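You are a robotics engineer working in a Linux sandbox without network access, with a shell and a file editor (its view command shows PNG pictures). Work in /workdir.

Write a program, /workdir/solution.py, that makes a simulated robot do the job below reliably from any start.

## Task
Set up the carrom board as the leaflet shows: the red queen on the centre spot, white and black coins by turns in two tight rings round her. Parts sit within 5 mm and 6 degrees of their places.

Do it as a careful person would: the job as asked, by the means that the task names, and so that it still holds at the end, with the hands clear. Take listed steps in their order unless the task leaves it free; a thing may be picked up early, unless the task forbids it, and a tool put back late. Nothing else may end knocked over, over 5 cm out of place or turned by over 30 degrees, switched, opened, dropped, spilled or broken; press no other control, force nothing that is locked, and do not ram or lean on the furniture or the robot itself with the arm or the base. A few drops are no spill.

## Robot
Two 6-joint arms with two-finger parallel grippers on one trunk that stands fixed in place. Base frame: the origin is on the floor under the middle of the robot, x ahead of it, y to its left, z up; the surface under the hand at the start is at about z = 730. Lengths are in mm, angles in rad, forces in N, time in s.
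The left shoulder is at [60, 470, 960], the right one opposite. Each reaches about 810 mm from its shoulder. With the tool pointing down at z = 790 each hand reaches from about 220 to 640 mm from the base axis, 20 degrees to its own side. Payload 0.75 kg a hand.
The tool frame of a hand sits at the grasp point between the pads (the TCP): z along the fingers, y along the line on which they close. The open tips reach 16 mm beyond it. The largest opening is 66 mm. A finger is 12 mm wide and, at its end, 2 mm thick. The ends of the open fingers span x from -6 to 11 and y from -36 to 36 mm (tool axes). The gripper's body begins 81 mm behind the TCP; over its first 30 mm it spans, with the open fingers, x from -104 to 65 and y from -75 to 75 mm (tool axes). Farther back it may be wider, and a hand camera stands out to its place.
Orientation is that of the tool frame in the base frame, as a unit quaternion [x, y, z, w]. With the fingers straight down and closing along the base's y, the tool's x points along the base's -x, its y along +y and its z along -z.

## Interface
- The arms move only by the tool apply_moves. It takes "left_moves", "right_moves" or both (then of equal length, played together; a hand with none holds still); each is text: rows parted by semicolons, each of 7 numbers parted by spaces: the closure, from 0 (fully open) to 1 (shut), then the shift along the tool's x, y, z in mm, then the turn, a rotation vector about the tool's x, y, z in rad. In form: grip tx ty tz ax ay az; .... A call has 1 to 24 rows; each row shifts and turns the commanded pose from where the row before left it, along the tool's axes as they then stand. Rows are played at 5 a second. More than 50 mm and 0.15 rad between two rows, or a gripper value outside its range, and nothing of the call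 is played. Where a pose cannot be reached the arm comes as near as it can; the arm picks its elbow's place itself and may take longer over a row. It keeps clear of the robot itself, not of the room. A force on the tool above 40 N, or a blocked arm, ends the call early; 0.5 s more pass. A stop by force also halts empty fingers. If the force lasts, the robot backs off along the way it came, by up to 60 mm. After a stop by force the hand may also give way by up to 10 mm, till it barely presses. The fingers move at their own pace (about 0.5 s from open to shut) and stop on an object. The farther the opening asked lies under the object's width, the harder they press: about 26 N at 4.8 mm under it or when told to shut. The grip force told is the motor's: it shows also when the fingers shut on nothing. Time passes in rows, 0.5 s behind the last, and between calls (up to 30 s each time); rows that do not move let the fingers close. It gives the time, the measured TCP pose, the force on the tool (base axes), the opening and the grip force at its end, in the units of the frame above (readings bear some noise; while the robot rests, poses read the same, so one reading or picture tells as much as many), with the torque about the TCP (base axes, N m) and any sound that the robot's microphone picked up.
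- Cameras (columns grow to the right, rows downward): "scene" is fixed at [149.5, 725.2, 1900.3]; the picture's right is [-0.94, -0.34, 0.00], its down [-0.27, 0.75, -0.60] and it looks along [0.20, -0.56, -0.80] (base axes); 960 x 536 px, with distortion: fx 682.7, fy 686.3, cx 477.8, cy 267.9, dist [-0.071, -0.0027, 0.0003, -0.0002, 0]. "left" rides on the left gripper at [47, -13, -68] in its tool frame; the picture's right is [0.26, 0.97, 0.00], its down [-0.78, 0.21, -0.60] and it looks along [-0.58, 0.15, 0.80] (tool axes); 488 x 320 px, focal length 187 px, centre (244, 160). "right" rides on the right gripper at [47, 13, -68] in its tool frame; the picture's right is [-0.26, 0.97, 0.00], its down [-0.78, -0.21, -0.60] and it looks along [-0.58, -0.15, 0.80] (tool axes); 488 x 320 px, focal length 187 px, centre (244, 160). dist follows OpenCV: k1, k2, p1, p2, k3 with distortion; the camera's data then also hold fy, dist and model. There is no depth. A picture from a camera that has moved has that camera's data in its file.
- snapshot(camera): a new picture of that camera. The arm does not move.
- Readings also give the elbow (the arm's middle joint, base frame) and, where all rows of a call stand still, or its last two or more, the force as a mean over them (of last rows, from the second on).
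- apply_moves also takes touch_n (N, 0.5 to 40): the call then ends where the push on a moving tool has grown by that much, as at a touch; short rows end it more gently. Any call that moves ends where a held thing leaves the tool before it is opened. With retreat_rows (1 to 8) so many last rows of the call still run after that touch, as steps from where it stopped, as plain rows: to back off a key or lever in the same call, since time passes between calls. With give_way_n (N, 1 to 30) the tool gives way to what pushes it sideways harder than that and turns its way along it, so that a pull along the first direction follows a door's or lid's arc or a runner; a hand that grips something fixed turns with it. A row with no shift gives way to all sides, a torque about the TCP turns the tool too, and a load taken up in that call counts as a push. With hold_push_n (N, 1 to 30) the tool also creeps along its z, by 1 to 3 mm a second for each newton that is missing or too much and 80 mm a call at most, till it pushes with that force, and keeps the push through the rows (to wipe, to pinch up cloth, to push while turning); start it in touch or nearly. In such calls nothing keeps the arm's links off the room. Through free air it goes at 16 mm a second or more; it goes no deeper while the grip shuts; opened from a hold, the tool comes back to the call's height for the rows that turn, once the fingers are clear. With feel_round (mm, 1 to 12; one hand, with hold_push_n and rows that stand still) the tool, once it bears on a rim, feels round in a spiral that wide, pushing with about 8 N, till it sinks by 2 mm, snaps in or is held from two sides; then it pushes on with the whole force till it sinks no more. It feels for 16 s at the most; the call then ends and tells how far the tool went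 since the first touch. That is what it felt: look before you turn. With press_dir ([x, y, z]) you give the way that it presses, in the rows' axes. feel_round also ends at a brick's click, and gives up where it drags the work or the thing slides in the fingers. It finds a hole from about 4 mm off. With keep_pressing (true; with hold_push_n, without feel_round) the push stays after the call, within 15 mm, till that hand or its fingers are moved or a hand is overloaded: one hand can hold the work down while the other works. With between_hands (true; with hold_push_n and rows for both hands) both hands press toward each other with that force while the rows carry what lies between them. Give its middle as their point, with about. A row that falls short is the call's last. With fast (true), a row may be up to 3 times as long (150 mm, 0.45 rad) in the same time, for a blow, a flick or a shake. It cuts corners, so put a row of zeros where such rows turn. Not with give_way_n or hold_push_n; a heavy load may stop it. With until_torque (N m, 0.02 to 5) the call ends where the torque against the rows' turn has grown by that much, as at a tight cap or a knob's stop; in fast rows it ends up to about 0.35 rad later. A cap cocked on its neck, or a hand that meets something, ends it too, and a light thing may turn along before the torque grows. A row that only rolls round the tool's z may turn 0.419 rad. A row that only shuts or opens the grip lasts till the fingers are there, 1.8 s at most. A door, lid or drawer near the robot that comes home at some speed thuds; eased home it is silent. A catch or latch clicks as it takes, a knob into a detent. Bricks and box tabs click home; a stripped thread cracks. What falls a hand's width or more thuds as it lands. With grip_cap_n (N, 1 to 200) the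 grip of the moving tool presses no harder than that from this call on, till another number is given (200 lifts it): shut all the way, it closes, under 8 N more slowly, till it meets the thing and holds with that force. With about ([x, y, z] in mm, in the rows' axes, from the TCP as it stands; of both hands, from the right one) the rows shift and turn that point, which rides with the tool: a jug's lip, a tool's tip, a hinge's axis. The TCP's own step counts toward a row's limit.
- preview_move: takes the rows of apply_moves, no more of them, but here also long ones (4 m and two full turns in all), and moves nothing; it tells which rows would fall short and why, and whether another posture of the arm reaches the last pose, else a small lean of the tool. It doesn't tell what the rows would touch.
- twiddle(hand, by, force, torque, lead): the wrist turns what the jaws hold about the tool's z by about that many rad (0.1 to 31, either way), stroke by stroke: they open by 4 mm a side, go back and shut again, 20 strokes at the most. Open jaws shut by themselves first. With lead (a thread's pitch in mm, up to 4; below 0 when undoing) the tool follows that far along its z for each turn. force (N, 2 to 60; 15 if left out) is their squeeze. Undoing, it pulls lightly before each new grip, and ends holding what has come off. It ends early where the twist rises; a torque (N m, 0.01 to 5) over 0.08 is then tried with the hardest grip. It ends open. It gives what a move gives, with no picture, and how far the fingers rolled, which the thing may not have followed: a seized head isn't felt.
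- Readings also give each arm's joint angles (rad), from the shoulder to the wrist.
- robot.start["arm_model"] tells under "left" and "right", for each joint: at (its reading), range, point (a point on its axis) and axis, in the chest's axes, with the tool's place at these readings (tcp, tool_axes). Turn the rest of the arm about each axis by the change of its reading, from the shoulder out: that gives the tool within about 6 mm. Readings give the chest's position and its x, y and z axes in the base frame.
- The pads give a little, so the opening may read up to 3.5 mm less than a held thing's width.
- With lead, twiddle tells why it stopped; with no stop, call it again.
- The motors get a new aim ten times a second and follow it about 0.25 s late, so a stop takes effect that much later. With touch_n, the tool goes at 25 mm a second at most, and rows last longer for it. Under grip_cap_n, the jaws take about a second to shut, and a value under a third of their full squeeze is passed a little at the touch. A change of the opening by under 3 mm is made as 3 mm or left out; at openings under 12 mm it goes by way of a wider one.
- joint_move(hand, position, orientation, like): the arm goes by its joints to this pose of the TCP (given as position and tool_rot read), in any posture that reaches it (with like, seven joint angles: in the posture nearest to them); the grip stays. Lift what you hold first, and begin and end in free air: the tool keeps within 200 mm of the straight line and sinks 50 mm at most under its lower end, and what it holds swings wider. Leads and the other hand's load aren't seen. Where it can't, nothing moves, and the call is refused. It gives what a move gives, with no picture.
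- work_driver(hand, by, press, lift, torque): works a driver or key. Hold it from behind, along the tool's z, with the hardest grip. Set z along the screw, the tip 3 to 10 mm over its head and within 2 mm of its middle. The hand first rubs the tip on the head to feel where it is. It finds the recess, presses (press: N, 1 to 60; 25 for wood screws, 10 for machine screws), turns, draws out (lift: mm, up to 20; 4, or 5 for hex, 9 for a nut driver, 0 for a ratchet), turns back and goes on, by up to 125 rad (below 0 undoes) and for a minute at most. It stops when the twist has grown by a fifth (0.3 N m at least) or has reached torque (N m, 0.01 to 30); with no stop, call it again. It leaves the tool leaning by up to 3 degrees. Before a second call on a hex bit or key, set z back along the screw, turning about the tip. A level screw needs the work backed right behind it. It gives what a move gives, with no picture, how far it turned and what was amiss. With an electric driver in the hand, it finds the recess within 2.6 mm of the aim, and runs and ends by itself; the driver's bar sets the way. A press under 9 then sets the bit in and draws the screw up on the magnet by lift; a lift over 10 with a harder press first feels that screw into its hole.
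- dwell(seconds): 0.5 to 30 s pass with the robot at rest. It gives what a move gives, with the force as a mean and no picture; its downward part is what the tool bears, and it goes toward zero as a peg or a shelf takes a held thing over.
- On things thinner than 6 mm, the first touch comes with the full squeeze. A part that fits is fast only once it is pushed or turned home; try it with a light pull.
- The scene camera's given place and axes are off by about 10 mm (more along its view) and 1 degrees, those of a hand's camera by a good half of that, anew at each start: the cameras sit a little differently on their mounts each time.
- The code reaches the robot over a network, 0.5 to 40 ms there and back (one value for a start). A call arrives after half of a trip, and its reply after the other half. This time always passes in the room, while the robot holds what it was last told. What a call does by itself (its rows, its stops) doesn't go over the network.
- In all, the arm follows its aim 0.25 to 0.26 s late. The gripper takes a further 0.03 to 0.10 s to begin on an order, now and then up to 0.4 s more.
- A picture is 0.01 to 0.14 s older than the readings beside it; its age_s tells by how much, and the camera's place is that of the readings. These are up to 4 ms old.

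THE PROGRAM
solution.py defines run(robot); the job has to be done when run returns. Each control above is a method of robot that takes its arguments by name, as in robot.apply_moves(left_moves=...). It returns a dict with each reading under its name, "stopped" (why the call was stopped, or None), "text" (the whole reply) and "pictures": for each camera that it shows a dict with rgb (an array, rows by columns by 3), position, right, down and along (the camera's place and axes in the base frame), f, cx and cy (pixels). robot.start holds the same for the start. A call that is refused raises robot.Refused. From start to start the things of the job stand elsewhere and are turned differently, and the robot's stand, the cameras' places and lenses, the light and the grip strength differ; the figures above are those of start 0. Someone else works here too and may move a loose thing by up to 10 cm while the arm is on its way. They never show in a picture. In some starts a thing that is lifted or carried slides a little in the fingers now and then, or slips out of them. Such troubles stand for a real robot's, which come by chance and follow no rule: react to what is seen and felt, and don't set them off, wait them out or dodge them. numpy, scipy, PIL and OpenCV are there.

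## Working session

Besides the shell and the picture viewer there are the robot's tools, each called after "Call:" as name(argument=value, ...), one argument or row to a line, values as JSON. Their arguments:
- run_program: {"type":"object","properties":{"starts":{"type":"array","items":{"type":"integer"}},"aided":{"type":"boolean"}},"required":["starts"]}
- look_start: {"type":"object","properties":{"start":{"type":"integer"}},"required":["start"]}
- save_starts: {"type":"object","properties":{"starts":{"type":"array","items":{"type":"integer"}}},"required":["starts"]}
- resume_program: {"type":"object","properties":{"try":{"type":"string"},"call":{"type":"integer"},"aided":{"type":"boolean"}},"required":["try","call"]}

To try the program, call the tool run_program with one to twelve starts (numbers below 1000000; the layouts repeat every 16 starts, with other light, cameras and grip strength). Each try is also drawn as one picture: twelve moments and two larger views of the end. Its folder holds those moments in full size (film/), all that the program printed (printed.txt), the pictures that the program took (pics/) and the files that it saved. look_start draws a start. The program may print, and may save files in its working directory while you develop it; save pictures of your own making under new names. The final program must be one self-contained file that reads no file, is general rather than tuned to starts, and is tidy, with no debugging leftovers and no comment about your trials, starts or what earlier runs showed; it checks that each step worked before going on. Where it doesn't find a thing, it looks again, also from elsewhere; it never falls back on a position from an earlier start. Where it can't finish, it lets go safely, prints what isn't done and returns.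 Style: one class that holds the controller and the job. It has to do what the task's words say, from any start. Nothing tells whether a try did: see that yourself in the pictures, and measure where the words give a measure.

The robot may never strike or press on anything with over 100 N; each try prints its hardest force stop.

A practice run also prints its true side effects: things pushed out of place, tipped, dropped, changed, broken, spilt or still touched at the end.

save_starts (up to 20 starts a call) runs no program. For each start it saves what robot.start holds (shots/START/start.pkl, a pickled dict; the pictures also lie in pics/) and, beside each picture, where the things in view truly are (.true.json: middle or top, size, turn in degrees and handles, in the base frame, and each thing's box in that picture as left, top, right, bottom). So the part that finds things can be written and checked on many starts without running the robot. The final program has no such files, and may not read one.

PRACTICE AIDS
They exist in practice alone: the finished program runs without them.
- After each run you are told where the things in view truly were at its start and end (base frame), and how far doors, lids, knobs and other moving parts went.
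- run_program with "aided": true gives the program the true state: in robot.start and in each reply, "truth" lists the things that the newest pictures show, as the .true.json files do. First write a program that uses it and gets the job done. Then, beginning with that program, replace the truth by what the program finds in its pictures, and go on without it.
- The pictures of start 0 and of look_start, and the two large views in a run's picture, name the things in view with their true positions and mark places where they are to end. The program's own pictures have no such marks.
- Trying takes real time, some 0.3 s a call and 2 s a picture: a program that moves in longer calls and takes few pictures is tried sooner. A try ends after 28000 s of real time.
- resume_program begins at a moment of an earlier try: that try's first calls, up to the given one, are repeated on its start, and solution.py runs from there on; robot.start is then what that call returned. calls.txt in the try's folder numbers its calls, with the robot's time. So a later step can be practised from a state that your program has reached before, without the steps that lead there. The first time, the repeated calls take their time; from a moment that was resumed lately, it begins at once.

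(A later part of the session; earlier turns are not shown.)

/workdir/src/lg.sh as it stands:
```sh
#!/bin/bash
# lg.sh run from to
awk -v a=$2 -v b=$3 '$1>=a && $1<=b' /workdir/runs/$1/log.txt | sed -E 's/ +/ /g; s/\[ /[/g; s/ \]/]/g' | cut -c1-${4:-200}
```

```bash
cd /workdir/src; cat p4.py
```

```text
    # ---- Keeping track of the coins

    def note_coins(self, view, middle, span):
        """Bring the list of coins up to date with what a picture shows."""
        found = [coin for coin in self.find_coins(view, middle, span) if coin.support > LEAST_SUPPORT[coin.kind]]
        self.coins = [coin for coin in self.coins
                      if all(distance(coin.at, new.at) > (13 if coin.tilted else 22) for new in found)]
        for coin in self.coins:
            outline = self.rings(view, coin.at, [RADIUS])
            in_view = sample(view.clear, outline).mean() > 0.85 and distance(coin.at, middle) < span - 5
            if in_view and not coin.tilted and not self.shows(view, coin):
                self.forget(coin)
        self.coins += found

    def forget(self, coin):
        self.coins = [other for other in self.coins if other is not coin]
        self.last_seen[coin.kind] = coin.at

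    def refit(self, view, coin, slack=14.0):
        """Measure a coin anew from close by."""
        if coin.tilted:
            fits = [fit for fit in self.find_tilted(view, coin.kind) if distance(fit.at, coin.at) < slack]
        else:
            fits = self.find_coins(view, coin.at, slack) + [self.fit_coin(view, coin.at, 2.0)]
        fits = [fit for fit in fits if fit and fit.kind == coin.kind]
        if fits:
            coin.at = max(fits, key=lambda fit: fit.support).at
        elif coin.tilted or not self.shows(view, coin):
            self.forget(coin)
            raise Interrupted(f"a {coin.kind} coin is no longer where it was seen")

    def look_over(self, point, height=110.0):
        """Look at the coins round a point with the hand on that side."""
        hand = "left" if point[1] > 150 else "right"
        self.use(hand)
        if not self.held[hand]:
            self.opening[hand] = FULL_OPEN
        heel = at_height(point - 25 * heading(self.easy_bearing(hand, point)), height)
        self.travel(hand, self.easy_stance(hand, heel))
        view = self.look(hand)
        self.note_coins(view, point, 1.5 * height)
        return view

    def check_calibration(self, view):
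        """Have the hands calibrated anew if a picture of the board does not show it where it should be."""
        if not view.on_board and self.calibrations_left:
            self.calibrated = set()
            raise Interrupted("the board is not where it was")

    def inspect(self):
        """Measure the pattern."""
        self.check_calibration(self.look_over(np.zeros(3), 90.0))

    def failures(self, coin):
        """How often a coin has been tried in vain where it lies."""
        return sum(distance(coin.at, at) < 10 for at in self.tried)

    def count(self, kind):
        return sum(coin.kind == kind and self.failures(coin) < 3 for coin in self.coins)

    def lacks(self, kind):
        return self.count(kind) < self.stock[kind]

    def search(self, kind):
        """Look round till all coins of a kind are known, beginning where one was seen last."""
        start, checked = self.last_seen[kind], [coin.at for coin in self.coins if coin.tilted]
        for point in [start, *sorted(LOOKOUTS, key=lambda point: distance(point, start))]:
            view = self.look_over(point)
            for suspect in self.find_tilted(view, kind)[:3] if self.lacks(kind) else []:
                if self.lacks(kind) and all(distance(suspect.at, at) > 20 for at in checked):
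                    checked.append(suspect.at)
                    nearer = self.find_tilted(self.look_over(suspect.at, 55.0), kind)
                    if self.lacks(kind):
                        self.coins += [coin for coin in nearer if distance(coin.at, suspect.at) < 15][:1]
            if not self.lacks(kind):
                return
        self.stock[kind] = self.count(kind)

    def laid(self, place):
        """The coin that lies on this place or nearly, or None."""
        return next((coin for coin in self.coins if coin.kind == place.kind and not coin.tilted
                     and distance(coin.at, place.at) < 14), None)

    def loose_coins(self):
        laid = [self.laid(place) for place in self.places]
        return [coin for coin in self.coins if not any(coin is other for other in laid)]

    def room_along(self, start, end, moving=None):
        """How near the middle of any other coin a straight way comes."""
        return min([distance_from_way(coin.at, start, end) for coin in self.coins if coin is not moving] + [99.0])

    # ---- Handling one coin

    def clearance(self, stance, others):
        """The least gap between the open hand and the frame, the robot's stand or these coins."""
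        sections = (-6, 5, 2, 16), (-8, 7, 6, 8), (-10, 10, 13, -8)
        fingers = [(x, side * (PICK_OPENING / 2 + y), z) for side in (-1, 1)
                   for back, front, y, z in sections for x in (back, 0, front)]
        body = [(-112, y, z) for y in (-25, 25) for z in (-120, -85)]
        points = transform(self.tool_at(stance), fingers + body)
        in_base = transform(np.linalg.inv(self.base()), points)
        out = off_centre(points)
        gaps = [np.max([out - FRAME_OUTER, FRAME_INNER - out, points[:, 2] - FRAME_TOP], 0),
                np.maximum(in_base[:, 0] - STAND_FRONT, in_base[:, 2] - STAND_TOP)]
        gaps += [np.maximum(distance(points, coin.at) - RADIUS, points[:, 2] - coin.at[2] - THICKNESS)
                 for coin in others]
        return np.min(gaps)

    def plan_grip(self, hand, coin):
        """The best stance in which to grip a coin and its clearance, or None.

        After a failure the fingers close along one or the other side of the
        trays, in case they met a rim.
        """
        others = [other for other in self.coins if other is not coin and distance(other.at, coin.at) < 70]
        wanted = (self.easy_bearing(hand, coin.at), SIDE[hand] * np.pi / 2, 0.0)[self.failures(coin) % 3]
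        plans = []
        for swing in np.arange(LEAST_SWING, 1.75, 0.08):
            bearing = self.azimuth(hand, coin.at) + SIDE[hand] * swing
            tilt = self.least_tilt(hand, coin.at, bearing)
            if tilt:
                stance = np.r_[coin.at - GRIP_OFFSET * heading(bearing), bearing, tilt]
                room = self.clearance(stance, others)
                plans.append((2 * abs(bearing - wanted) + 5 * tilt - min(room, 6), stance, room))
        return min(plans, key=lambda plan: plan[0])[1:] if plans else None

    def straddle(self, hand, coin, stance):
        """Bring the open fingers down round a coin; whether they got there."""
        forward = heading(stance[3])
        # The more the fingers lean, the less of their pads lies ahead of the heel.
        seat = (3 * coin.tilted - np.interp(stance[4], (LEAST_TILT, MOST_TILT), (GRIP_OFFSET, 2.0))) * forward
        self.opening[hand] = PICK_OPENING
        self.approach(hand, stance, *((35, 45) if coin.tilted else (10, 30)))
        self.refit(self.look(hand), coin)
        if coin.tilted:
            self.approach(hand, np.r_[coin.at + seat, stance[3:]], 3, 32)
            self.look(hand)
        self.nudge(hand, coin.at + seat - (1 if coin.tilted else 5) * forward + (0, 0, 11))
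        for attempt in range(5):
            view = self.look(hand)
            if not coin.tilted:
                self.refit(view, coin)
            miss = coin.at + seat - self.heel(hand)
            if (abs(miss @ forward) < 2.3 and distance(miss, (0, 0)) < 3.2 and miss[2] > -1.8) or attempt == 4:
                break
            self.nudge(hand, self.heel(hand) + miss - 0.2 * (miss @ forward) * forward - (0, 0, 1), 0.02, learn=False)
        return distance(miss, (0, 0)) < 5 and miss[2] > -4

    def pick(self, hand, coin, stance):
        """Grip a coin and lift it; one that is tilted or was missed before is tried from wherever the fingers get."""
        self.use(hand)
        if not self.straddle(hand, coin, stance) and not coin.tilted and self.failures(coin) < 3:
            raise Interrupted(f"the fingers did not get down round a {coin.kind} coin")
        self.set_opening(hand, 0.0)
        across_edge, across_faces = 24 < self.width(hand) < 31.5, 5 < self.width(hand) < 8.5
        if not across_edge and not across_faces:
            self.set_opening(hand, PICK_OPENING)
            raise Interrupted(f"the fingers missed a {coin.kind} coin")
        self.forget(coin)
        self.tried = [at for at in self.tried if distance(at, coin.at) > RADIUS]
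        self.held[hand] = SimpleNamespace(kind=coin.kind, tilted=coin.tilted or across_faces, tilt=stance[4])
        self.withdraw(hand, 4, self.carry_height(coin.at) - min(coin.at[2], self.heel(hand)[2]))

    def holding(self, hand):
        return self.opening[hand] == 0 and self.width(hand) > 3.5

    def carry_height(self, point):
        """Coins are carried low, where a fall does least harm, but clear of what lies in the way."""
        if abs(off_centre(point) - FRAME_MIDDLE) < 65:
            return FRAME_TOP + 13
        below = [coin.at[2] + (2 * RADIUS if coin.tilted else THICKNESS)
                 for coin in self.loose_coins() if distance(coin.at, point) < 65]
        return max(below + [0.0]) + 12

    def carry(self, hand, stance):
        """Take the held coin to just above a stance, past the pockets and round the pattern."""
        here, forward = self.stance(hand), heading(stance[3])
        lane = 14.0
        if distance(stance, (0, 0)) < RING_ROAD:
            lane = max(lane, stance[:3] @ forward + np.sqrt(RING_ROAD ** 2 - np.cross(stance[:3], forward)[2] ** 2))
        entry = stance[:3] - lane * forward
        angles = [(np.arctan2(y, x) - LAY_BEARING) % (2 * np.pi) + LAY_BEARING for x, y in (here[:2], entry[:2])]
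        radii = np.clip([distance(here, (0, 0)), distance(entry, (0, 0))], RING_ROAD, 175)
        if distance(here, (0, 0)) > 190:
            off_diagonal = angles[0] % (np.pi / 2) - np.pi / 4
            angles[0] += np.copysign(max(0.0, 0.38 - abs(off_diagonal)), off_diagonal)
        count = int(abs(angles[1] - angles[0]) / 0.19) + 2
        arc = np.linspace(*radii, count)[:, None] * heading(np.linspace(*angles, count))
        corners = [at_height(here, 0), *arc, stance[:3] - 14 * forward]
        points = [point for start, end in zip(corners, corners[1:]) if distance(start, end) > 3
                  for point in self.divided(start, end, 27)]
        turning = np.minimum(1, np.arange(1, len(points) + 1) / max(1, len(points) - lane / 27))
        way = [np.r_[at_height(point, self.carry_height(point)), here[3:] + share * (stance[3:] - here[3:])]
               for point, share in zip(points, turning)]
        self.arrive(hand, way, stance, 7, 10)

    def set_down(self, hand, spot, bearing):
        """Carry the held coin to a spot on the board and let go; the fingers stay round it."""
        held = self.held[hand]
        tilt = max(held.tilt, self.least_tilt(hand, spot, bearing) or MOST_TILT)
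        stance = np.r_[spot - GRIP_OFFSET * heading(bearing), bearing, tilt]
        self.carry(hand, stance)
        self.check_calibration(self.look(hand))
        for _ in range(3):
            if self.heel(hand)[2] > 1.5 and not held.tilted:
                self.nudge(hand, stance[:3], learn=False)
        if not self.holding(hand):
            raise Interrupted(f"a {held.kind} coin slipped from the fingers")
        if held.tilted:
            self.tip_out(hand)
        else:
            self.set_opening(hand, PICK_OPENING)
        self.held[hand] = None
        self.coins.append(new_coin(held.kind, at_height(self.heel(hand) + GRIP_OFFSET * heading(bearing), 0), 1.0))
        return self.coins[-1]

    def tip_out(self, hand):
        """Let go of a coin that was gripped on edge with the hand leaning, so that it falls flat."""
        level = self.command[hand]
        bearing = self.stance(hand)[3]
        lean = 0.55 * SIDE[hand] * heading(bearing) - 0.28 * heading(bearing + np.pi / 2)
        self.play(hand, self.rows_to(hand, shifted(level, np.r_[lean, 0, 0, 3])))
        self.set_opening(hand, PICK_OPENING)
        self.play(hand, self.rows_to(hand, shifted(self.command[hand], np.array([0, 0, 0, 0, 0, 30.0])))
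                  + self.rows_to(hand, shifted(level, np.array([0, 0, 0, 0, 0, 30.0]))))
        self.relax(hand)

    def put_aside(self, hand):
        """Set the held coin down on a free spot, if possible on one that both hands reach."""
        def merit(spot):
            in_reach = self.least_tilt(hand, spot, self.easy_bearing(hand, spot)) is not None
            return in_reach, min(self.room_along(spot, spot), 54)

        spot = max(SIDING * heading(SIDING_ANGLES), key=merit)
        self.use(hand)
        coin = self.set_down(hand, spot, self.easy_bearing(hand, spot))
        self.withdraw(hand, 10, 36)
        self.refit(self.look(hand), coin)

    def get_behind(self, coin, forward):
        """Bring the fingers down to the board behind a coin and narrow them."""
        for _ in range(3):
            self.nudge("right", coin.at - (PUSH_OFFSET + 5) * forward + (0, 0, 1.5), 0.05)
            self.refit(self.look("right"), coin)
            if (coin.at - self.heel("right")) @ forward > PUSH_OFFSET + 0.5:
                break
        self.opening["right"] = NARROW_OPENING
        for _ in range(3):
            self.nudge("right", at_height(self.heel("right"), min(self.heel("right")[2], self.push_height())),
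                       learn=False)
            if self.heel("right")[2] < 1:
                break

    def push_height(self):
        """Fingers that lean far are kept on the board, as they ride up on a coin more easily."""
        return np.interp(self.stance("right")[4], (LEAST_TILT, 0.45), (0.0, -2.0))

    def push(self, coin, target, forward):
        """Push a coin home ahead of the narrowed fingers; False if they ride up on it."""
        ahead = PUSH_OFFSET * forward
        for _ in range(12):
            left = (target - coin.at) @ forward
            if left < 0.9:
                break
            if ahead @ forward < 18.5 and self.heel("right")[2] > 1.5:
                return False
            goal = target - max(0.0, 0.3 * left - 0.6, left - 24) * forward
            self.nudge("right", at_height(goal - ahead, self.push_height()), np.clip(left / 900, 0.005, 0.025),
                       learn=False)
            coin.at = at_height(self.heel("right") + ahead, 0)
            self.refit(self.look("right"), coin)
            ahead = at_height(coin.at - self.heel("right"), 0)
        return True

    def lay(self, place):
        """Set the held coin down short of its place and push it home."""
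        bearing = np.interp(distance(place.at, self.shoulder("right")), (690, 735),
                            (LAY_BEARING, self.straight_bearing("right", place.at)))
        forward, short = heading(bearing), 22.0
        while (self.least_tilt("right", place.at - short * forward, bearing) or np.pi) > self.held["right"].tilt + 0.05:
            short += 2
        coin = self.set_down("right", place.at - short * forward, bearing)
        for _ in range(5):
            self.get_behind(coin, forward)
            if self.push(coin, place.at, forward):
                break
            self.relax("right")
            self.withdraw("right", 0, 10)
        self.withdraw("right", 25, 30)
        self.inspect()

    def can_drag(self, point):
        return self.least_tilt("right", point, self.straight_bearing("right", point)) is not None

    def drag(self, coin, target):
        """Draw a coin over the board with the fingertips resting on its top, where they hide it."""
        far = distance(coin.at, self.shoulder("right")) > 640
        bearing = (self.straight_bearing if far else self.easy_bearing)("right", coin.at)
        forward = heading(bearing)
        seat = (0, 0, THICKNESS) - GRIP_OFFSET * forward
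        stance = np.r_[coin.at + seat, bearing, self.least_tilt("right", coin.at, bearing) or MOST_TILT]
        self.use("right")
        self.opening["right"] = DRAG_OPENING
        self.approach("right", stance, 14, 22)
        self.refit(self.look("right"), coin)
        for short, height in ((3, 8), (0.5, 4), (0, -3)):
            self.nudge("right", coin.at + seat - short * forward + (0, 0, height), 0.02, learn=False)
            self.look("right")
        seat = self.heel("right") - coin.at
        for _ in range(14):
            left = distance(coin.at, target)
            if left < 0.8:
                break
            step = (target - coin.at) * min(0.9, 25 / left)
            height = min(seat[2], THICKNESS - 1) - min(0.3 + 0.15 * left, 4.0)
            self.nudge("right", at_height(self.heel("right") + step, coin.at[2] + height),
                       np.clip(left / 600, 0.005, 0.03), learn=False)
            self.look("right")
            coin.at = at_height(self.heel("right") - seat, coin.at[2])
        self.relax("right")
        self.withdraw("right", 0, 30)
        if distance(coin.at, (0, 0)) > 90:
            self.look_over(coin.at, 90.0)
        self.inspect()

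    # ---- The job

    def from_base(self, point):
        return transform(self.base(), point)

    def search_board(self):
        """Look for the board from several places within the right hand's reach."""
        for point in ((470, -190, 910), (430, -120, 880), (500, -300, 900), (400, -20, 900), (380, -250, 950)):
            self.travel("right", self.easy_stance("right", self.from_base(point), 0.56))
            if self.find_board(self.picture("right"), 3):
                return
        raise Interrupted("the board was not found")

    def learn_mount(self, hand):
        """Learn how the camera sits on the hand from the fingertips, seen against the board."""
        if hand in self.fingertips and self.fit_mount(*self.fingertips[hand]):
            return
        edges = []
        for count, point in enumerate(CALIBRATION[hand]):
            self.travel(hand, self.easy_stance(hand, np.array(point)))
            for opening in (FULL_OPEN, 46, 28):
                self.set_opening(hand, opening)
                view = self.picture(hand)
                edges += self.fingertip_edges(view, -1) + self.fingertip_edges(view, 1)
            if count and self.fit_mount(view, edges):
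                self.fingertips[hand] = view, edges
                return
        raise Interrupted(f"the {hand} fingertips were not made out")

    def learn_offsets(self, hand):
        """Learn the joints' offsets from looks at the board in different postures."""
        found = False
        if not self.held[hand]:
            self.opening[hand] = PICK_OPENING
        for count, point in enumerate(CALIBRATION[hand][2:] + CALIBRATION[hand]):
            self.travel(hand, self.easy_stance(hand, np.array(point), 0.45))
            found = (found and self.look(hand).on_board) or self.find_board(self.picture(hand), 2)
            if found and count >= 3:
                return
        raise Interrupted(f"the {hand} hand's camera did not find the board")

    def prepare(self):
        """Find the board and calibrate the hands, taking nothing for known."""
        if not self.calibrations_left:
            raise Unfinished("the hands could not be calibrated")
        self.calibrations_left -= 1
        for hand in HANDS:
            self.active = hand
            move = self.jump if self.command[hand] is None else self.travel
            move(hand, self.easy_stance(hand, self.from_base((420, -SIDE[hand] * 400, 930))))
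        self.state, self.covariance = first_estimate()
        self.coins, self.tried, self.calibrated = [], [], set()
        self.search_board()
        self.covariance = first_estimate()[1]    # that first sight of the board is only a guide
        for hand in reversed(HANDS):
            self.use(hand)
            self.learn_mount(hand)
            self.learn_offsets(hand)
            self.calibrated.add(hand)
        self.inspect()

    def fetch(self, coins):
        """Pick up the handiest of these coins; if all are hemmed in, draw one into the open."""
        options = []
        for coin in coins:
            for rank, hand in enumerate(("right", "left") if coin.at[1] < 170 else ("left",)):
                plan = self.failures(coin) < 9 and self.plan_grip(hand, coin)
                if plan:
                    options.append(((self.failures(coin), -min(plan[1], 1.0), off_centre(coin.at) > FRAME_INNER,
                                     rank, coin.support < 0.6, -coin.at[0]), hand, coin, *plan))
        if not options:
            raise Unfinished(f"a {coins[0].kind} coin cannot be picked up")
        _, hand, coin, stance, room = min(options, key=lambda option: option[0])
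        self.tried.append(coin.at)
        on_board = off_centre(coin.at) < FRAME_INNER and not coin.tilted
        if room < 0.5 and on_board and self.can_drag(coin.at) and self.failures(coin) % 3:
            self.clear_away(coin)
        else:
            self.pick(hand, coin, stance)

    def clear_away(self, coin):
        """Draw a coin to a free spot outside the ring road."""
        spots = [radius * heading(angle) for radius in (150, 180) for angle in np.arange(2.0, 6.0, 0.1)]

        def cost(spot):
            start = coin.at + 6 * (spot - coin.at) / (distance(spot, coin.at) + 1e-9)
            return (distance(spot, coin.at) - 20 * min(self.room_along(start, spot, coin), 33)
                    - 10 * min(self.room_along(spot, spot, coin), 55) + 300 * (distance(spot, coin.at) < 20))

        self.drag(coin, min(filter(self.can_drag, spots), key=cost))

    def obstacles(self, place):
        """The coins in the way of filling a place: loose ones near the pattern and laid ones behind it."""
        forward = heading(LAY_BEARING)
        empty = [other.at for other in self.places if not self.laid(other)]
        loose = [coin for coin in self.loose_coins() if distance(coin.at, empty).min() < 33
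                 or (distance(coin.at, (0, 0)) < RING_ROAD + 20 and coin.at @ forward < 40)]
        behind = [self.laid(other) for other in self.places
                  if self.laid(other) and (place.at - other.at) @ forward > 0.45 * distance(place.at, other.at)]
        return loose + behind

    def error(self, place):
        return distance(self.laid(place).at, place.at) if self.laid(place) else np.inf

    def fill(self, place):
        """Take the next step towards filling a place."""
        spares = [coin for coin in self.loose_coins() if coin.kind == place.kind]
        obstacles = self.obstacles(place)
        strays = [coin for coin in spares if distance(coin.at, place.at) < 110 and not coin.tilted
                  and self.can_drag(coin.at) and self.room_along(coin.at, place.at, coin) > 26]
        if len(obstacles) > 1 and strays and place.repairs < 3 and self.can_drag(place.at):
            self.repair(place, strays[0])
        elif obstacles or spares:
            self.fetch(obstacles or spares)
        else:
            self.stock[place.kind] = self.count(place.kind) + 1
            self.search(place.kind)
            if not any(coin.kind == place.kind for coin in self.loose_coins()):
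                raise Unfinished(f"a {place.kind} coin was not found")

    def repair(self, place, coin):
        place.repairs += 1
        self.drag(coin, place.at)

    def advance(self):
        """Do what is needed next; False once nothing is."""
        empty = next((place for place in self.places if not self.laid(place)), None)
        off = [place for place in self.places if self.laid(place) and place.repairs < 6
               and self.error(place) > 2.8 + 0.25 * place.repairs and self.can_drag(self.laid(place).at)]
        missing = [kind for kind in ("black", "white", "red") if self.lacks(kind)]
        held = self.held["right"]
        if len(self.calibrated) < len(HANDS):
            self.prepare()
        elif held and empty and held.kind == empty.kind and not held.tilted and not self.obstacles(empty):
            self.lay(empty)
        elif held or self.held["left"]:
            self.put_aside("right" if held else "left")
        elif missing:
            self.search(missing[0])
        elif off:
            worst = max(off, key=self.error)
            self.repair(worst, self.laid(worst))
        elif empty:
            self.fill(empty)
        else:
            return False
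        return True

    def get_clear(self, hand):
        """Rise from where a step broke off, and note whether the held coin is lost."""
        if self.held[hand] and not self.holding(hand):
            self.last_seen[self.held[hand].kind], self.held[hand] = at_height(self.heel(hand), 0), None
        if not self.held[hand] and self.opening[hand] == 0:
            self.opening[hand] = PICK_OPENING
        self.rise(hand)

    def recover(self):
        """After a step broke off: get clear, and see what became of the coins."""
        spot = at_height(self.heel(self.active), 0)
        self.get_clear(self.active)
        if len(self.calibrated) == len(HANDS):
            self.look_over(spot)
            self.inspect()

    def work(self):
        shaken = False
        for _ in range(MOST_STEPS):
            try:
                if shaken:
                    self.recover()
                shaken = False
                if not self.advance():
                    return
            except Interrupted as reason:
                print(f"Beginning anew: {reason}.")
                shaken = True
        raise Unfinished("too many steps went wrong")

    def leave(self, hand):
        """Set down what the hand still holds and take it off the board."""
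        for _ in range(3):
            try:
                self.get_clear(hand)
                if self.held[hand]:
                    self.put_aside(hand)
                self.park(hand)
                return
            except Interrupted as reason:
                print(f"While leaving: {reason}.")

    def set_up(self):
        try:
            self.work()
        except Unfinished as reason:
            print(f"Giving up: {reason}.")
        self.calibrations_left = 0
        for hand in sorted(HANDS, key=lambda hand: hand != self.active):
            self.leave(hand)
        wrong = [place for place in self.places if self.error(place) > TOLERANCE]
        for place in wrong:
            print(f"Not done: the {place.kind} coin at {place.at[:2].round()} mm from the centre spot.")
        if not wrong:
            print(f"The board is set up; no coin is more than {max(map(self.error, self.places)):.1f} mm off.")


def run(robot):
    Carrom(robot).set_up()
```

```bash
cd /workdir/src; cat dbg.py; sed -n '425,480p' ../runs/032_start137/log.txt | sed -E 's/ +/ /g; s/\[ /[/g; s/ \]/]/g' | cut -c1-190
```

```text
import pickle, time, traceback, sys
np.set_printoptions(precision=1,suppress=True,linewidth=220,sign=' ')
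class Counted:
    def __init__(s,r): s.r=r;s.n=0;s.start=r.start;s.Refused=r.Refused;s.truth=None
    def __getattr__(s,k):
        f=getattr(s.r,k)
        def g(**kw):
            s.n+=1;x=f(**kw)
            if k=='snapshot': s.truth=x.get('truth')
            return x
        return g
class Dbg(Carrom):
    def __init__(s,r):
        s.f=open('log.txt','w');s.V=[];s.phase='';s.t0=time.time();s.ev=[];super().__init__(r)
    def L(s,*a):
        print(s.robot.n,*a,file=s.f,flush=True)
    def picture(s,h):
        v=super().picture(h);s.V.append(dict(n=s.robot.n,hand=h,phase=s.phase,f=v.focal,fits=[],width=s.width(h),q=s.joints(h),held=s.held[h] and s.held[h].kind,truth=s.robot.truth,gains=s.gains[h].copy()));s.rec(v);return v
    def rec(s,v):
        s.V[-1].update(camera=v.camera,on=v.on_board,tool=s.tool(v.hand),mount=s.mount(v.hand),state=s.state.copy(),coins=[(c.kind,c.at) for c in s.coins])
    def look(s,h):
        a=s.heel(h);v=super().look(h);s.rec(v);st=s.stance(h)
        s.L('   look',int(v.on_board),'heel',st[:3],np.degrees(st[3:]),'corr',st[:3]-a);return v
    def find_board(s,v,least):
        ok=super().find_board(v,least);s.rec(v);s.L('find_board',ok,s.state[BASE][2:]*[57.3,1,1,1]);return ok
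    def fit_mount(s,v,E):
        ok=super().fit_mount(v,E);s.L('mount',ok,s.mount(v.hand)[:3,3],np.array([(project(v,s.mount(v.hand),p)-u)@n for p,u,n in E]));return ok
    def fit_coin(s,v,guess,*a,**k):
        c=super().fit_coin(v,guess,*a,**k)
        if c: s.V[-1]['fits'].append((c.kind,guess,c.at,c.support))
        return c
    def refit(s,v,coin,*a):
        s.V[-1]['refit']=(coin.kind,coin.at,a);super().refit(v,coin,*a);d=coin.at-s.heel(v.hand);b=s.stance(v.hand)[3];F=s.V[-1]['fits']
        s.L('     coin',coin.at,'rel',np.array([d@heading(b),d@heading(b+np.pi/2),d[2]]),'sup %.2f'%(F and F[0][3] or 0))
    def note_coins(s,v,*a):
        s.V[-1]['note']=a;old=list(s.coins);super().note_coins(v,*a);F=[c for c in s.coins if not any(c is o for o in old)];s.L('     seen',' '.join('%s%.1f,%.1f,%.0f(%.1f)'%(k.kind[0],*k.at,k.support) for k in F))
    def errs(s):
        return ' '.join('%s%.1f'%(p.kind[0],distance(s.laid(p).at,p.at)) if s.laid(p) else '-' for p in s.places)
    def inspect(s):
        s.phase='inspect';super().inspect();s.L('STATE',s.errs(),'| loose',''.join(sorted(c.kind[0] for c in s.loose_coins())))
    def drive(s,h,path,learn=True):
        q0=s.true_joints(h);super().drive(h,path,learn);q=s.true_joints(h)
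        s.L('  drive',h[0],len(path),'goal',s.heel(h,path[-1]),'err',s.heel(h)-s.heel(h,path[-1]),'dq',np.round(1e3*(path[-1]-q0)).astype(int),'lag',np.round(1e3*(s.aim[h]-s.joints(h))).astype(int))
    def set_opening(s,h,w):
        super().set_opening(h,w);s.L('  opening',h[0],w,s.width(h),s.reading[h+'_grip_force'])
    def order(s,h,/,*a,**k):
        try: super().order(h,*a,**k)
        except Interrupted as e:
            s.L('STOP',str(e)[:90],s.heel(h));raise
    def pick(s,h,coin,st):
        s.phase='pick';s.L('PICK',h,coin.kind,coin.at,np.degrees(st[3:]),'up'*coin.tilted,'t',s.reading['clock'],round(time.time()-s.t0));super().pick(h,coin,st)
    def advance(s):
        if s.robot.n>LIMIT: raise SystemExit
        return super().advance()
    def lay(s,p):
        s.phase='lay';s.L('LAY',p.at);super().lay(p)
    def put_aside(s,h):
        s.phase='aside';s.L('ASIDE',h);super().put_aside(h)
    def drag(s,c,t):
        s.phase='drag';s.L('DRAG',c.kind,c.at,t);s.ev.append('drag%d'%s.robot.n);super().drag(c,t)
    def search(s,k):
        s.phase='search';s.L('SEARCH',k,s.count(k),s.last_seen[k]);s.ev.append('search%d'%s.robot.n);super().search(k)
    def recover(s):
        s.phase='recover';s.L('RECOVER');s.ev.append('recover%d'%s.robot.n);super().recover()
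def run(robot):
    c=Dbg(Counted(robot))
    try: c.set_up()
    except SystemExit: pass
    except BaseException: traceback.print_exc(file=sys.stdout)
    pickle.dump(c.V,open('views.pkl','wb'))
    print('calls',c.robot.n,'real',round(time.time()-c.t0),'err',c.errs(),'|',*c.ev)
323 STATE w1.1 b1.6 b1.5 b0.7 w0.4 w0.2 w1.7 - - - - - - - - - - - - | loose bbbbbbrwwwww
323 PICK left white [-133.3 385.7 -9.4] [-58.5 18.9] t 405.1 269
324 drive r 12 goal [-70. -260. 90.] err [0.7 1.3 0.6] dq [-362 -488 887 70 -266 -286] lag [-7 -42 0 11 -5 -10]
325 drive l 7 goal [-141.4 398.9 20.6] err [2. -0.5 1.4] dq [-84 24 277 186 -270 -325] lag [1 -5 2 10 -4 -4]
326 look 0 heel [-139.4 398.4 22.] [-57.9 20.4] corr [0. 0. 0.]
326 coin [-131.7 386.4 -7.2] rel [14.3 0.2 -29.2] sup 0.77
327 drive l 3 goal [-137.2 395.3 3.8] err [0. 0.3 0.3] dq [5 58 -35 0 0 0] lag [1 -7 -15 4 4 -2]
328 look 0 heel [-137.1 395.6 4.1] [-57.9 19.5] corr [0. 0. 0.]
328 coin [-131.9 387. -7.3] rel [10. -0.2 -11.4] sup 0.88
329 drive l 3 goal [-135.3 392.5 -8.3] err [-0.1 0.2 0.1] dq [5 41 -27 0 0 0] lag [2 -7 -14 4 4 -5]
330 look 0 heel [-135.4 392.7 -8.2] [-58.1 19.] corr [0. 0. 0.]
330 coin [-131.9 386.7 -7.4] rel [6.9 -0.2 0.8] sup 0.87
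331 opening l 0.0 28.5 24.6
332 drive l 8 goal [-136.4 394.5 12.] err [1.4 2.2 -0.2] dq [-6 -62 38 0 0 0] lag [1 -42 0 6 -1 -2]
332 ASIDE left
334 drive l 24 goal [-139.9 102.7 10.] err [-1. 1.2 -2.] dq [497 536 -1086 -295 515 638] lag [1 -9 -18 1 5 -1]
335 look 1 heel [-140.7 104.3 8.4] [-67.1 17.] corr [0.3 0.5 0.3]
336 drive l 3 goal [-137.3 96.2 0.] err [0.7 -0.1 -0.3] dq [7 18 0 0 -58 0] lag [3 -9 -8 1 -4 -2]
337 opening l 44.0 44.4 0.2
338 drive l 8 goal [-140.7 104.6 35.8] err [-0.2 0.5 -0.2] dq [-8 -65 0 0 107 0] lag [-2 -53 -9 3 7 -4]
339 look 1 heel [-141.3 104.9 35.9] [-67.4 17.2] corr [-0.4 -0.2 0.3]
339 coin [-134.7 90. 0.] rel [16.3 0.4 -35.9] sup 0.88
339 PICK right white [-134.7 90. 0.] [63.9 18.9] t 427.7 279
340 drive l 12 goal [-110. 350. 90.] err [1.4 -1.2 1.4] dq [-410 -535 830 116 -284 -321] lag [-5 -43 2 9 0 -7]
341 drive r 16 goal [-141.5 76.1 30.] err [-0.9 0.9 -0.9] dq [613 485 -702 -113 221 331] lag [0 -9 -15 4 6 -4]
342 look 1 heel [-142.7 77.4 29.4] [64.1 16.8] corr [-0.3 0.4 0.3]
342 coin [-134.6 90. 0.1] rel [14.9 -1.8 -29.4] sup 0.82
343 drive r 3 goal [-139.2 80.6 11.1] err [-1.7 -1.1 -3.3] dq [1 34 0 0 -54 0] lag [1 -11 -11 0 -9 -1]
344 look 1 heel [-140.8 79.3 7.5] [64. 17.3] corr [0. -0.2 -0.3]
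344 coin [-134.7 89.8 0.] rel [12.1 -0.9 -7.5] sup 0.55
345 drive r 3 goal [-137.7 83.7 -1.] err [0.4 -0.2 0.8] dq [3 17 0 0 -43 0] lag [2 -9 -9 0 -7 -1]
346 look 1 heel [-136.9 83.6 0.5] [63.8 18.7] corr [0.4 0.1 0.7]
346 coin [-134.6 90. 0.] rel [6.7 0.7 -0.5] sup 0.68
347 opening r 0.0 28.8 25.5
348 drive r 8 goal [-138. 81.7 12.4] err [-2. -2.6 -4.8] dq [-3 -23 0 0 41 0] lag [-5 -55 -12 4 0 -7]
348 LAY [-15.4 26.7 0.]
349 STOP the right arm: stopped in row 15 (right hand): the held thing left the tool; the commanded [-68.5 -62.8 13.1]
349 RECOVER
352 drive r 7 goal [-84.1 -82.5 110.] err [-0.1 0.9 1.1] dq [329 81 -298 -77 139 205] lag [2 -7 -15 -1 3 3]
353 look 1 heel [-84.7 -82.2 110.5] [53.9 19.] corr [-0.6 -0.6 -0.6]
353 seen w-80.7,-71.0,0(0.8)
354 drive r 7 goal [-15.5 -20.1 89.9] err [0.5 -0.9 -0.2] dq [30 361 -588 2 124 91] lag [3 -9 -15 0 7 8]
355 look 1 heel [-14.9 -21.6 89.4] [52.3 24.8] corr [0.1 -0.5 -0.3]
355 seen w31.8,-1.5,0(0.9) w61.9,-0.2,0(0.9) b16.0,27.0,-0(0.8) w31.5,54.7,0(0.8) w-31.0,53.2,0(0.8) b0.8,52.0,-0(0.7) w-80.7,-71.6,0(0.6) b47.3,27.8,-0(0.6)
355 STATE w1.5 b1.5 b1.5 b0.7 w0.4 w0.3 w1.8 - - - - - - - - - - - - | loose bbbbbbrwwwww
355 PICK right white [-80.7 -71.6 0.] [53.4 18.9] t 451.9 289
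356 drive r 10 goal [-89.9 -84. 30.] err [1. 0.1 1.2] dq [-28 -228 622 25 -246 -116] lag [4 -7 -14 3 6 6]
357 look 1 heel [-89.8 -83. 31.4] [54. 17.5] corr [-0.9 0.9 0.2]
357 coin [-80.7 -70.8 0.1] rel [15.2 -0.3 -31.3] sup 0.65
358 drive r 3 goal [-86.9 -79.3 11.1] err [1.2 0.8 -0.4] dq [7 41 0 0 -59 0] lag [4 -10 -6 -6 -2 8]
359 look 1 heel [-85.1 -78.8 11.4] [53.8 18.5] corr [0.6 -0.3 0.8]
359 coin [-80.5 -70.6 0.2] rel [9.3 1.2 -11.2] sup 0.65
360 drive r 2 goal [-84.3 -75.6 -0.8] err [-0.4 -1.2 -0.5] dq [6 25 0 0 -36 0] lag [4 -7 -8 2 -7 1]
361 look 1 heel [-84.6 -76.9 -1.4] [53.7 18.6] corr [0. -0.1 -0.1]
361 coin [-80.2 -70.9 0.1] rel [7.5 0. 1.5] sup 0.67
362 opening r 0.0 28.5 25.7
```

```bash
cd /workdir/src; cat pic.py; ls ../runs/032_start137 | head; sed -n '345,352p;400,412p' ../runs/032_start137/calls.txt | cut -c1-250
```

```text
import sys,pickle,os,glob
sys.path.insert(0,'/workdir/dev')
exec(open('/workdir/src/p1.py').read()+open('/workdir/src/p2.py').read()+open('/workdir/src/p3.py').read()+open('/workdir/src/p4.py').read())
from sheet import sheet
np.set_printoptions(precision=2,suppress=True,linewidth=180)
def views(run):
    V=pickle.load(open(f'/workdir/runs/{run}/views.pkl','rb'))
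    F=sorted([f for f in glob.glob(f'/workdir/runs/{run}/pics/*.png') if '/000_' not in f],key=lambda f:int(os.path.basename(f).split('_')[0]))
    for v,f in zip(V,F): v['file']=f
    return {v['n']:v for v in V if 'file' in v}
def rgb(run,v): return cv2.imread(v['file'])[...,::-1].copy()
def replay(run,v,gains=None):
    c=Carrom.__new__(Carrom);c.gains={v['hand']:np.array(v.get('gains',np.ones(3)) if gains is None else gains,float)};c.marks,c.mark_normals,c.mark_kinds,c.mark_sights=board_marks()
    c.robot=SimpleNamespace(snapshot=lambda camera:{'pictures':{camera:dict(rgb=rgb(run,v),f=v['f'],cx=244,cy=160)}})
    c.camera=lambda h:v['camera'];c.mount=lambda h:v['mount'];c.width=lambda h:v['width'];c.tool=lambda h:v['tool']
    c.queen_laid=True;c.coins=[SimpleNamespace(kind=k,at=a) for k,a in v['coins']];c.held={v['hand']:v['held']}
    return c,c.picture(v['hand'])
def dots(im,U,col,k,o):
    for u in U:
        cv2.circle(im,tuple(int(x) for x in np.clip((u-o+.5)*k-.5,-9,9999).round()),1 if k>2 else 0,col,-1)
if __name__=='__main__':
    run=sys.argv[1];V=views(run);ims=[];mode=sys.argv[2]
    k,o,sz,cols={'z':(3,np.array([140,20]),(200,170),3),'f':(1,np.array([0,0]),(488,320),4),'m':(2,np.array([110,0]),(260,200),3)}[mode[0]]
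    for n in sys.argv[3:]:
        for n in([m for m in V if int(n.split('-')[0])<=m<=int(n.split('-')[-1])]):
            v=V[n];c,view=replay(run,v)
            im=cv2.resize(rgb(run,v)[o[1]:o[1]+sz[1],o[0]:o[0]+sz[0]],None,fx=k,fy=k,interpolation=cv2.INTER_CUBIC)
            if 'o' in mode:
                for kind,g,at,s in v['fits']:
                    if at is not None: dots(im,c.rings(view,at,[14.3])[:,0],{'white':(0,0,255),'black':(255,255,0),'red':(0,255,255)}[kind],k,o)
                if v['on']: dots(im,project(view,view.camera,c.marks),(0,255,0),k,o)
            cv2.putText(im,str(n),(5,im.shape[0]-8),0,0.7,(0,255,255),2);ims.append(im)
    sheet(ims,min(cols,len(ims)))
calls.txt
film
film.png
log.txt
pics
printed.txt
solution.py
views.pkl
345 437.6 s apply_moves
346 437.6 s snapshot
347 438.8 s apply_moves
348 441.1 s apply_moves
349 445.0 s apply_moves
350 446.3 s apply_moves
351 447.5 s joint_move
352 449.7 s apply_moves
400 496.9 s apply_moves
401 499.2 s apply_moves
402 504.6 s apply_moves
403 505.3 s apply_moves
404 506.6 s apply_moves
405 508.4 s joint_move
406 512.1 s apply_moves
407 512.1 s snapshot
408 514.0 s apply_moves
409 514.0 s snapshot
410 516.5 s apply_moves
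411 518.8 s apply_moves
412 523.0 s apply_moves
```

```bash
cd /workdir/src; ./lg.sh 032_start137 363 440 190
```

```text
363 drive r 8 goal [-87. -80.1 12.] err [0.5 0.6 -0.1] dq [-6 -27 0 0 45 0] lag [-3 -47 -7 2 6 4]
363 LAY [-15.4 26.7 0.]
364 drive r 12 goal [-40.7 -17.1 10.] err [-0.6 -1. -1.3] dq [41 295 -581 1 267 -16] lag [3 -10 -16 2 8 1]
365 look 1 heel [-41.1 -17.7 9.6] [60.1 20.] corr [0.2 0.4 0.9]
366 drive r 3 goal [-37.2 -11. 0.] err [-0.3 0.5 -0.9] dq [8 20 0 0 -54 0] lag [1 -9 -8 6 -11 -4]
367 opening r 44.0 44.4 0.0
368 drive r 3 goal [-48. -29.3 1.5] err [-1.4 -1.1 -1.] dq [-22 -14 0 0 113 0] lag [-4 -52 -11 0 5 1]
369 look 1 heel [-49.3 -30.9 -0.4] [60. 17.1] corr [0.1 -0.5 -0.9]
369 coin [-34.6 -5. 0.2] rel [29.8 0.2 0.6] sup 0.88
370 drive r 1 goal [-49.3 -30.9 -0.4] err [0.1 0. 0.5] dq [0 0 0 0 0 0] lag [-1 -17 -10 2 -1 1]
371 drive r 6 goal [-33.7 -5. 0.] err [2.3 0.1 4.2] dq [28 12 0 0 -144 0] lag [3 -5 -6 4 -7 1]
372 look 1 heel [-31.4 -4.9 3.9] [60. 23.2] corr [0. -0. -0.3]
372 coin [-23. 10.7 0.1] rel [17.7 0.6 -3.8] sup 0.58
373 drive r 1 goal [-31.4 -4.9 3.9] err [-1. 1.4 -0.2] dq [0 0 0 0 0 0] lag [-1 -15 -8 -4 -1 10]
374 drive r 8 goal [-32.4 -3.5 13.7] err [-0.5 -1.6 0.1] dq [-1 -17 0 0 17 0] lag [-3 -51 -10 -1 -2 3]
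375 drive r 1 goal [-37.3 -13.9 1.6] err [0.7 0.1 1.6] dq [-9 16 0 0 26 0] lag [-4 -7 -8 1 4 1]
376 look 1 heel [-36.2 -13.9 3.5] [60.1 21.2] corr [0.4 -0. 0.4]
376 coin [-23.1 10.8 0.2] rel [27.9 1. -3.3] sup 0.90
377 drive r 1 goal [-36.2 -13.9 -0.7] err [-0.3 -0.4 -0.3] dq [0 7 0 0 -7 0] lag [2 -7 -8 2 -6 0]
378 drive r 5 goal [-29.5 2.3 -0.6] err [-0.2 -1.3 -0.6] dq [20 8 0 0 -82 0] lag [3 -7 -9 6 -8 -2]
379 look 1 heel [-30.1 1.8 -1.1] [60.1 24.4] corr [-0.4 0.8 0.1]
379 coin [-17.8 23.3 0.2] rel [24.8 0. 1.3] sup 0.87
380 drive r 4 goal [-28.1 4.6 -1.6] err [0.7 -0.7 0.5] dq [3 3 0 0 -19 0] lag [3 -7 -8 6 -10 -4]
381 look 1 heel [-28.4 4.2 -2.] [60. 24.9] corr [-1.1 0.4 -0.9]
381 coin [-16.6 25.7 0.2] rel [24.5 0.5 2.2] sup 0.95
382 drive r 2 goal [-27.2 5.2 -1.7] err [1.4 2. 0.8] dq [1 1 0 0 -9 0] lag [2 -9 -6 -1 1 0]
383 look 1 heel [-25.6 6.7 -1.2] [59.8 26.] corr [0.1 -0.5 -0.3]
383 coin [-13.9 28. 0.2] rel [24.3 0.6 1.4] sup 0.93
384 drive r 8 goal [-38.2 -14.9 28.8] err [-0.4 -2. 1.5] dq [-26 -63 0 0 173 0] lag [-2 -47 -9 1 -1 7]
385 drive r 4 goal [-15.3 -20. 90.] err [0.4 1.4 4.6] dq [-13 -66 -53 -38 22 167] lag [-3 -46 -13 0 3 6]
386 look 1 heel [-14.3 -19.5 93.7] [52.2 25.1] corr [0.6 -1. -0.9]
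386 seen w-14.0,28.0,0(1.0) w-31.0,53.3,0(0.9) w31.8,-1.3,0(0.9) b15.9,27.1,0(0.8) w62.1,-0.4,0(0.8) b1.3,53.3,-0(0.7) w31.3,54.8,0(0.7) b47.2,27.6,-0(0.6)
386 STATE w1.5 b1.4 b1.3 b0.7 w0.6 w0.2 w1.7 w1.9 - - - - - - - - - - - | loose bbbbbbrwwww
386 PICK left red [30.2 412.6 -15.9] [-32.2 18.9] t 484.4 307
387 drive r 12 goal [-70. -260. 90.] err [0.7 1. 1.5] dq [-361 -481 888 66 -267 -283] lag [-3 -40 0 4 -8 1]
388 drive l 10 goal [17.1 420.9 14.1] err [-4.2 2.8 -10.2] dq [-163 459 -590 -108 132 332] lag [2 -20 -22 7 8 -3]
389 look 0 heel [13. 423.7 3.9] [-32.3 15.5] corr [0. 0. 0.]
389 coin [26.6 409.1 -10.6] rel [19.3 -5. -14.5] sup 0.72
390 drive l 2 goal [17.7 414.7 0.4] err [-0.1 -0.1 -3.1] dq [14 9 0 0 -42 0] lag [2 -21 -13 11 -5 -6]
391 look 0 heel [17.7 414.6 -2.7] [-32.8 16.8] corr [0. 0. 0.]
391 coin [26.4 409.1 -10.8] rel [10.3 0.1 -8.1] sup 0.68
392 drive l 2 goal [20.9 412.6 -11.8] err [0.9 0.5 3.5] dq [3 18 0 0 -37 0] lag [3 -9 -11 11 -8 -8]
393 look 0 heel [21.9 413. -8.2] [-32.6 17.9] corr [0. 0. 0.]
393 coin [27.3 408.9 -10.9] rel [6.8 -0.5 -2.7] sup 0.70
394 drive l 1 goal [22.4 412. -11.9] err [1.1 -0.1 4.] dq [2 7 0 0 -11 0] lag [3 -2 -9 13 -12 -8]
395 look 0 heel [23.5 411.8 -7.9] [-32.7 18.3] corr [0. 0. 0.]
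395 coin [27.4 408.1 -10.8] rel [5.3 -1.1 -2.9] sup 0.75
396 drive l 1 goal [22.8 411. -11.8] err [2.3 0.6 3.5] dq [2 7 0 0 -5 0] lag [4 0 -6 13 -8 -8]
397 look 0 heel [25.1 411.7 -8.3] [-32.7 18.6] corr [0. 0. 0.]
397 coin [27.1 408.7 -11.1] rel [3.3 -1.4 -2.8] sup 0.72
398 drive l 1 goal [22.8 411.4 -12.1] err [2.9 -0.5 4.1] dq [1 6 0 0 4 0] lag [5 2 -2 9 9 -8]
399 look 0 heel [25.8 410.9 -8.] [-32.6 18.9] corr [0. 0. 0.]
399 coin [27.3 408.1 -11.] rel [2.8 -1.5 -3.] sup 0.72
400 opening l 0.0 28.5 25.2
401 drive l 8 goal [22.3 413.3 14.8] err [-6.7 -1. -12.7] dq [-4 -43 0 0 62 0] lag [-4 -64 -12 11 9 -4]
401 ASIDE left
403 STOP the left arm: stopped in row 1 (left hand): the force on the tool passed its limit at 40 N [-135.1 119.8 -6.3]
403 RECOVER
406 drive r 15 goal [-144.5 96.6 110.] err [-2.9 -0.6 -7.8] dq [639 427 -850 -126 386 336] lag [3 -18 -20 -10 6 4]
407 look 0 heel [-147.4 96. 102.2] [67.2 18.6] corr [0. 0. 0.]
407 seen 
408 drive r 5 goal [-15.3 -20. 90.] err [-2.5 -0.5 -9.1] dq [-275 62 -53 40 -109 -34] lag [-2 -20 -21 -4 1 7]
409 look 0 heel [-17.8 -20.4 80.9] [52.6 23.9] corr [0. 0. 0.]
409 seen w-49.4,-104.6,-0(0.7) b-38.8,-76.7,-0(0.6) w-70.9,-82.5,-0(0.6) w-9.6,-70.0,0(0.6) b-19.8,-99.8,-0(0.4)
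409 RECOVER
410 drive r 8 goal [-17.8 -20.4 85.9] err [0.2 -0.7 -2.9] dq [0 -8 0 0 5 0] lag [1 -57 -12 -1 1 -2]
411 drive l 8 goal [-215.5 497.7 183.7] err [0.4 -0.8 2.1] dq [-322 -569 434 71 191 -399] lag [-1 -33 1 -1 4 -1]
412 drive r 17 goal [-218.4 -302.3 183.7] err [-0.9 0.5 -3.5] dq [-466 -1047 1355 140 -94 -713] lag [-6 -40 -4 9 1 -11]
413 drive r 8 goal [-80. -90. 166.] err [-1.7 -0.2 -4.2] dq [429 292 -267 161 -238 19] lag [2 -17 -20 1 -6 -1]
414 find_board True [-6.6 -580.1 313.8 -743.9]
414 mount True [40.2 13.6 -74.] [-0. -0. -0.3 -0.6 0. -0.1 0.2 0.2 -0.1 -0. 0.1 0.2 -0. -0. 0.2 -0.5 0. -0. -0. -0. 0.1 0. 0.1 0.2]
415 drive r 5 goal [-60. -60. 130.] err [-0.4 -0.7 -4.3] dq [-242 153 -160 -108 20 254] lag [-3 -19 -19 3 5 0]
416 find_board True [-6.6 -583.6 317.3 -743.9]
417 drive r 6 goal [-110. 100. 60.] err [-1.8 1. -3.] dq [315 132 16 66 -156 -70] lag [1 -18 -20 -6 -6 2]
418 look 1 heel [-103.6 104.6 57.1] [57. 25.4] corr [8.3 3.6 0.1]
419 drive r 10 goal [-140. -150. 60.] err [-5.6 1. -7.] dq [-550 -207 373 196 -68 -389] lag [-5 -50 -7 4 6 -2]
420 look 1 heel [-143.8 -150.8 53.5] [36.6 25.4] corr [1.8 -1.8 0.5]
421 drive r 14 goal [40. -170. 70.] err [-2.5 -0.8 -6.2] dq [77 437 -888 -417 251 826] lag [3 -22 -20 1 9 4]
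422 look 1 heel [38.8 -171.4 65.4] [16.4 25.5] corr [1.3 -0.6 1.5]
423 drive r 5 goal [-70. -260. 90.] err [-2.5 -1.3 -7.6] dq [-192 -278 397 7 14 -174] lag [1 -56 -6 0 4 7]
423 mount True [48.6 -15.3 -73.4] [-0.3 0.3 -0.2 -0. 0. 0.1 -0. -0.2 0. -0.1 0. 0.2 -0.2 0.2 0.1 0.1 -0.2 -0.1 0. -0. -0.1 -0.1 0. -0.9]
425 drive l 24 goal [-133.4 153.5 135.9] err [-0.8 1.4 -3.6] dq [859 1022 -1367 23 -143 639] lag [2 -11 -11 3 -7 0]
426 find_board True [-11.2 -552.7 342.9 -744.2]
427 drive l 5 goal [-113.4 134.8 59.5] err [-0.4 -0. -1.4] dq [-13 124 -2 41 -122 -97] lag [-3 -12 -9 6 -3 -2]
428 look 1 heel [-113.5 133.1 60.4] [-86.3 40.8] corr [0.2 -1.7 2.3]
429 drive l 3 goal [-179.6 107.9 77.5] err [-1.6 1.5 -1.1] dq [98 -28 2 -3 19 7] lag [2 -57 -12 -1 -3 6]
430 look 1 heel [-180.9 109.4 76.] [-92.3 40.9] corr [0.4 -0. -0.4]
431 drive l 6 goal [-20.6 190.8 89.9] err [-1. -0.2 0.3] dq [-248 -32 2 -49 51 42] lag [-3 -9 -18 -5 4 14]
432 look 1 heel [-21.5 191.5 89.8] [-78.1 39.] corr [0.1 0.8 -0.4]
433 drive l 10 goal [-110. 350. 90.] err [0.3 -1.3 -0.5] dq [-8 -514 855 -122 -7 -111] lag [0 -48 1 1 5 3]
434 drive r 9 goal [-21.1 -13.5 90.] err [-1.4 -0.4 -3.5] dq [474 127 -251 -64 83 181] lag [4 -20 -20 -4 7 8]
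435 look 1 heel [-22.4 -14.1 85.6] [34.8 18.8] corr [0.1 -0.2 -0.9]
435 seen w-12.9,29.9,0(1.0) w-29.6,55.7,0(1.0) w32.6,-0.4,0(0.8) b17.0,28.7,0(0.7) b2.7,55.3,-0(0.6) w32.9,55.4,0(0.6) b48.3,29.0,-0(0.4)
435 STATE w2.9 b3.2 b3.3 b2.6 - w2.6 w1.8 w4.1 - - - - - - - - - - - | loose 
435 ASIDE left
436 drive r 9 goal [-70. -260. 90.] err [-0.6 -0.3 -5.3] dq [-464 -139 238 51 -81 -156] lag [-1 -25 -21 1 8 2]
438 drive l 26 goal [-135.3 103.7 10.] err [-1.3 0.7 -0.2] dq [217 681 -846 238 -331 -7] lag [1 -8 -10 -2 -7 8]
439 look 1 heel [-137.2 103.3 11.] [-86.2 47.4] corr [-0.5 -1. 1.2]
440 drive l 4 goal [-135.2 96.7 0.] err [2.4 -6. 22.6] dq [13 31 0 0 -94 0] lag [3 -8 -8 -26 -5 33]
```

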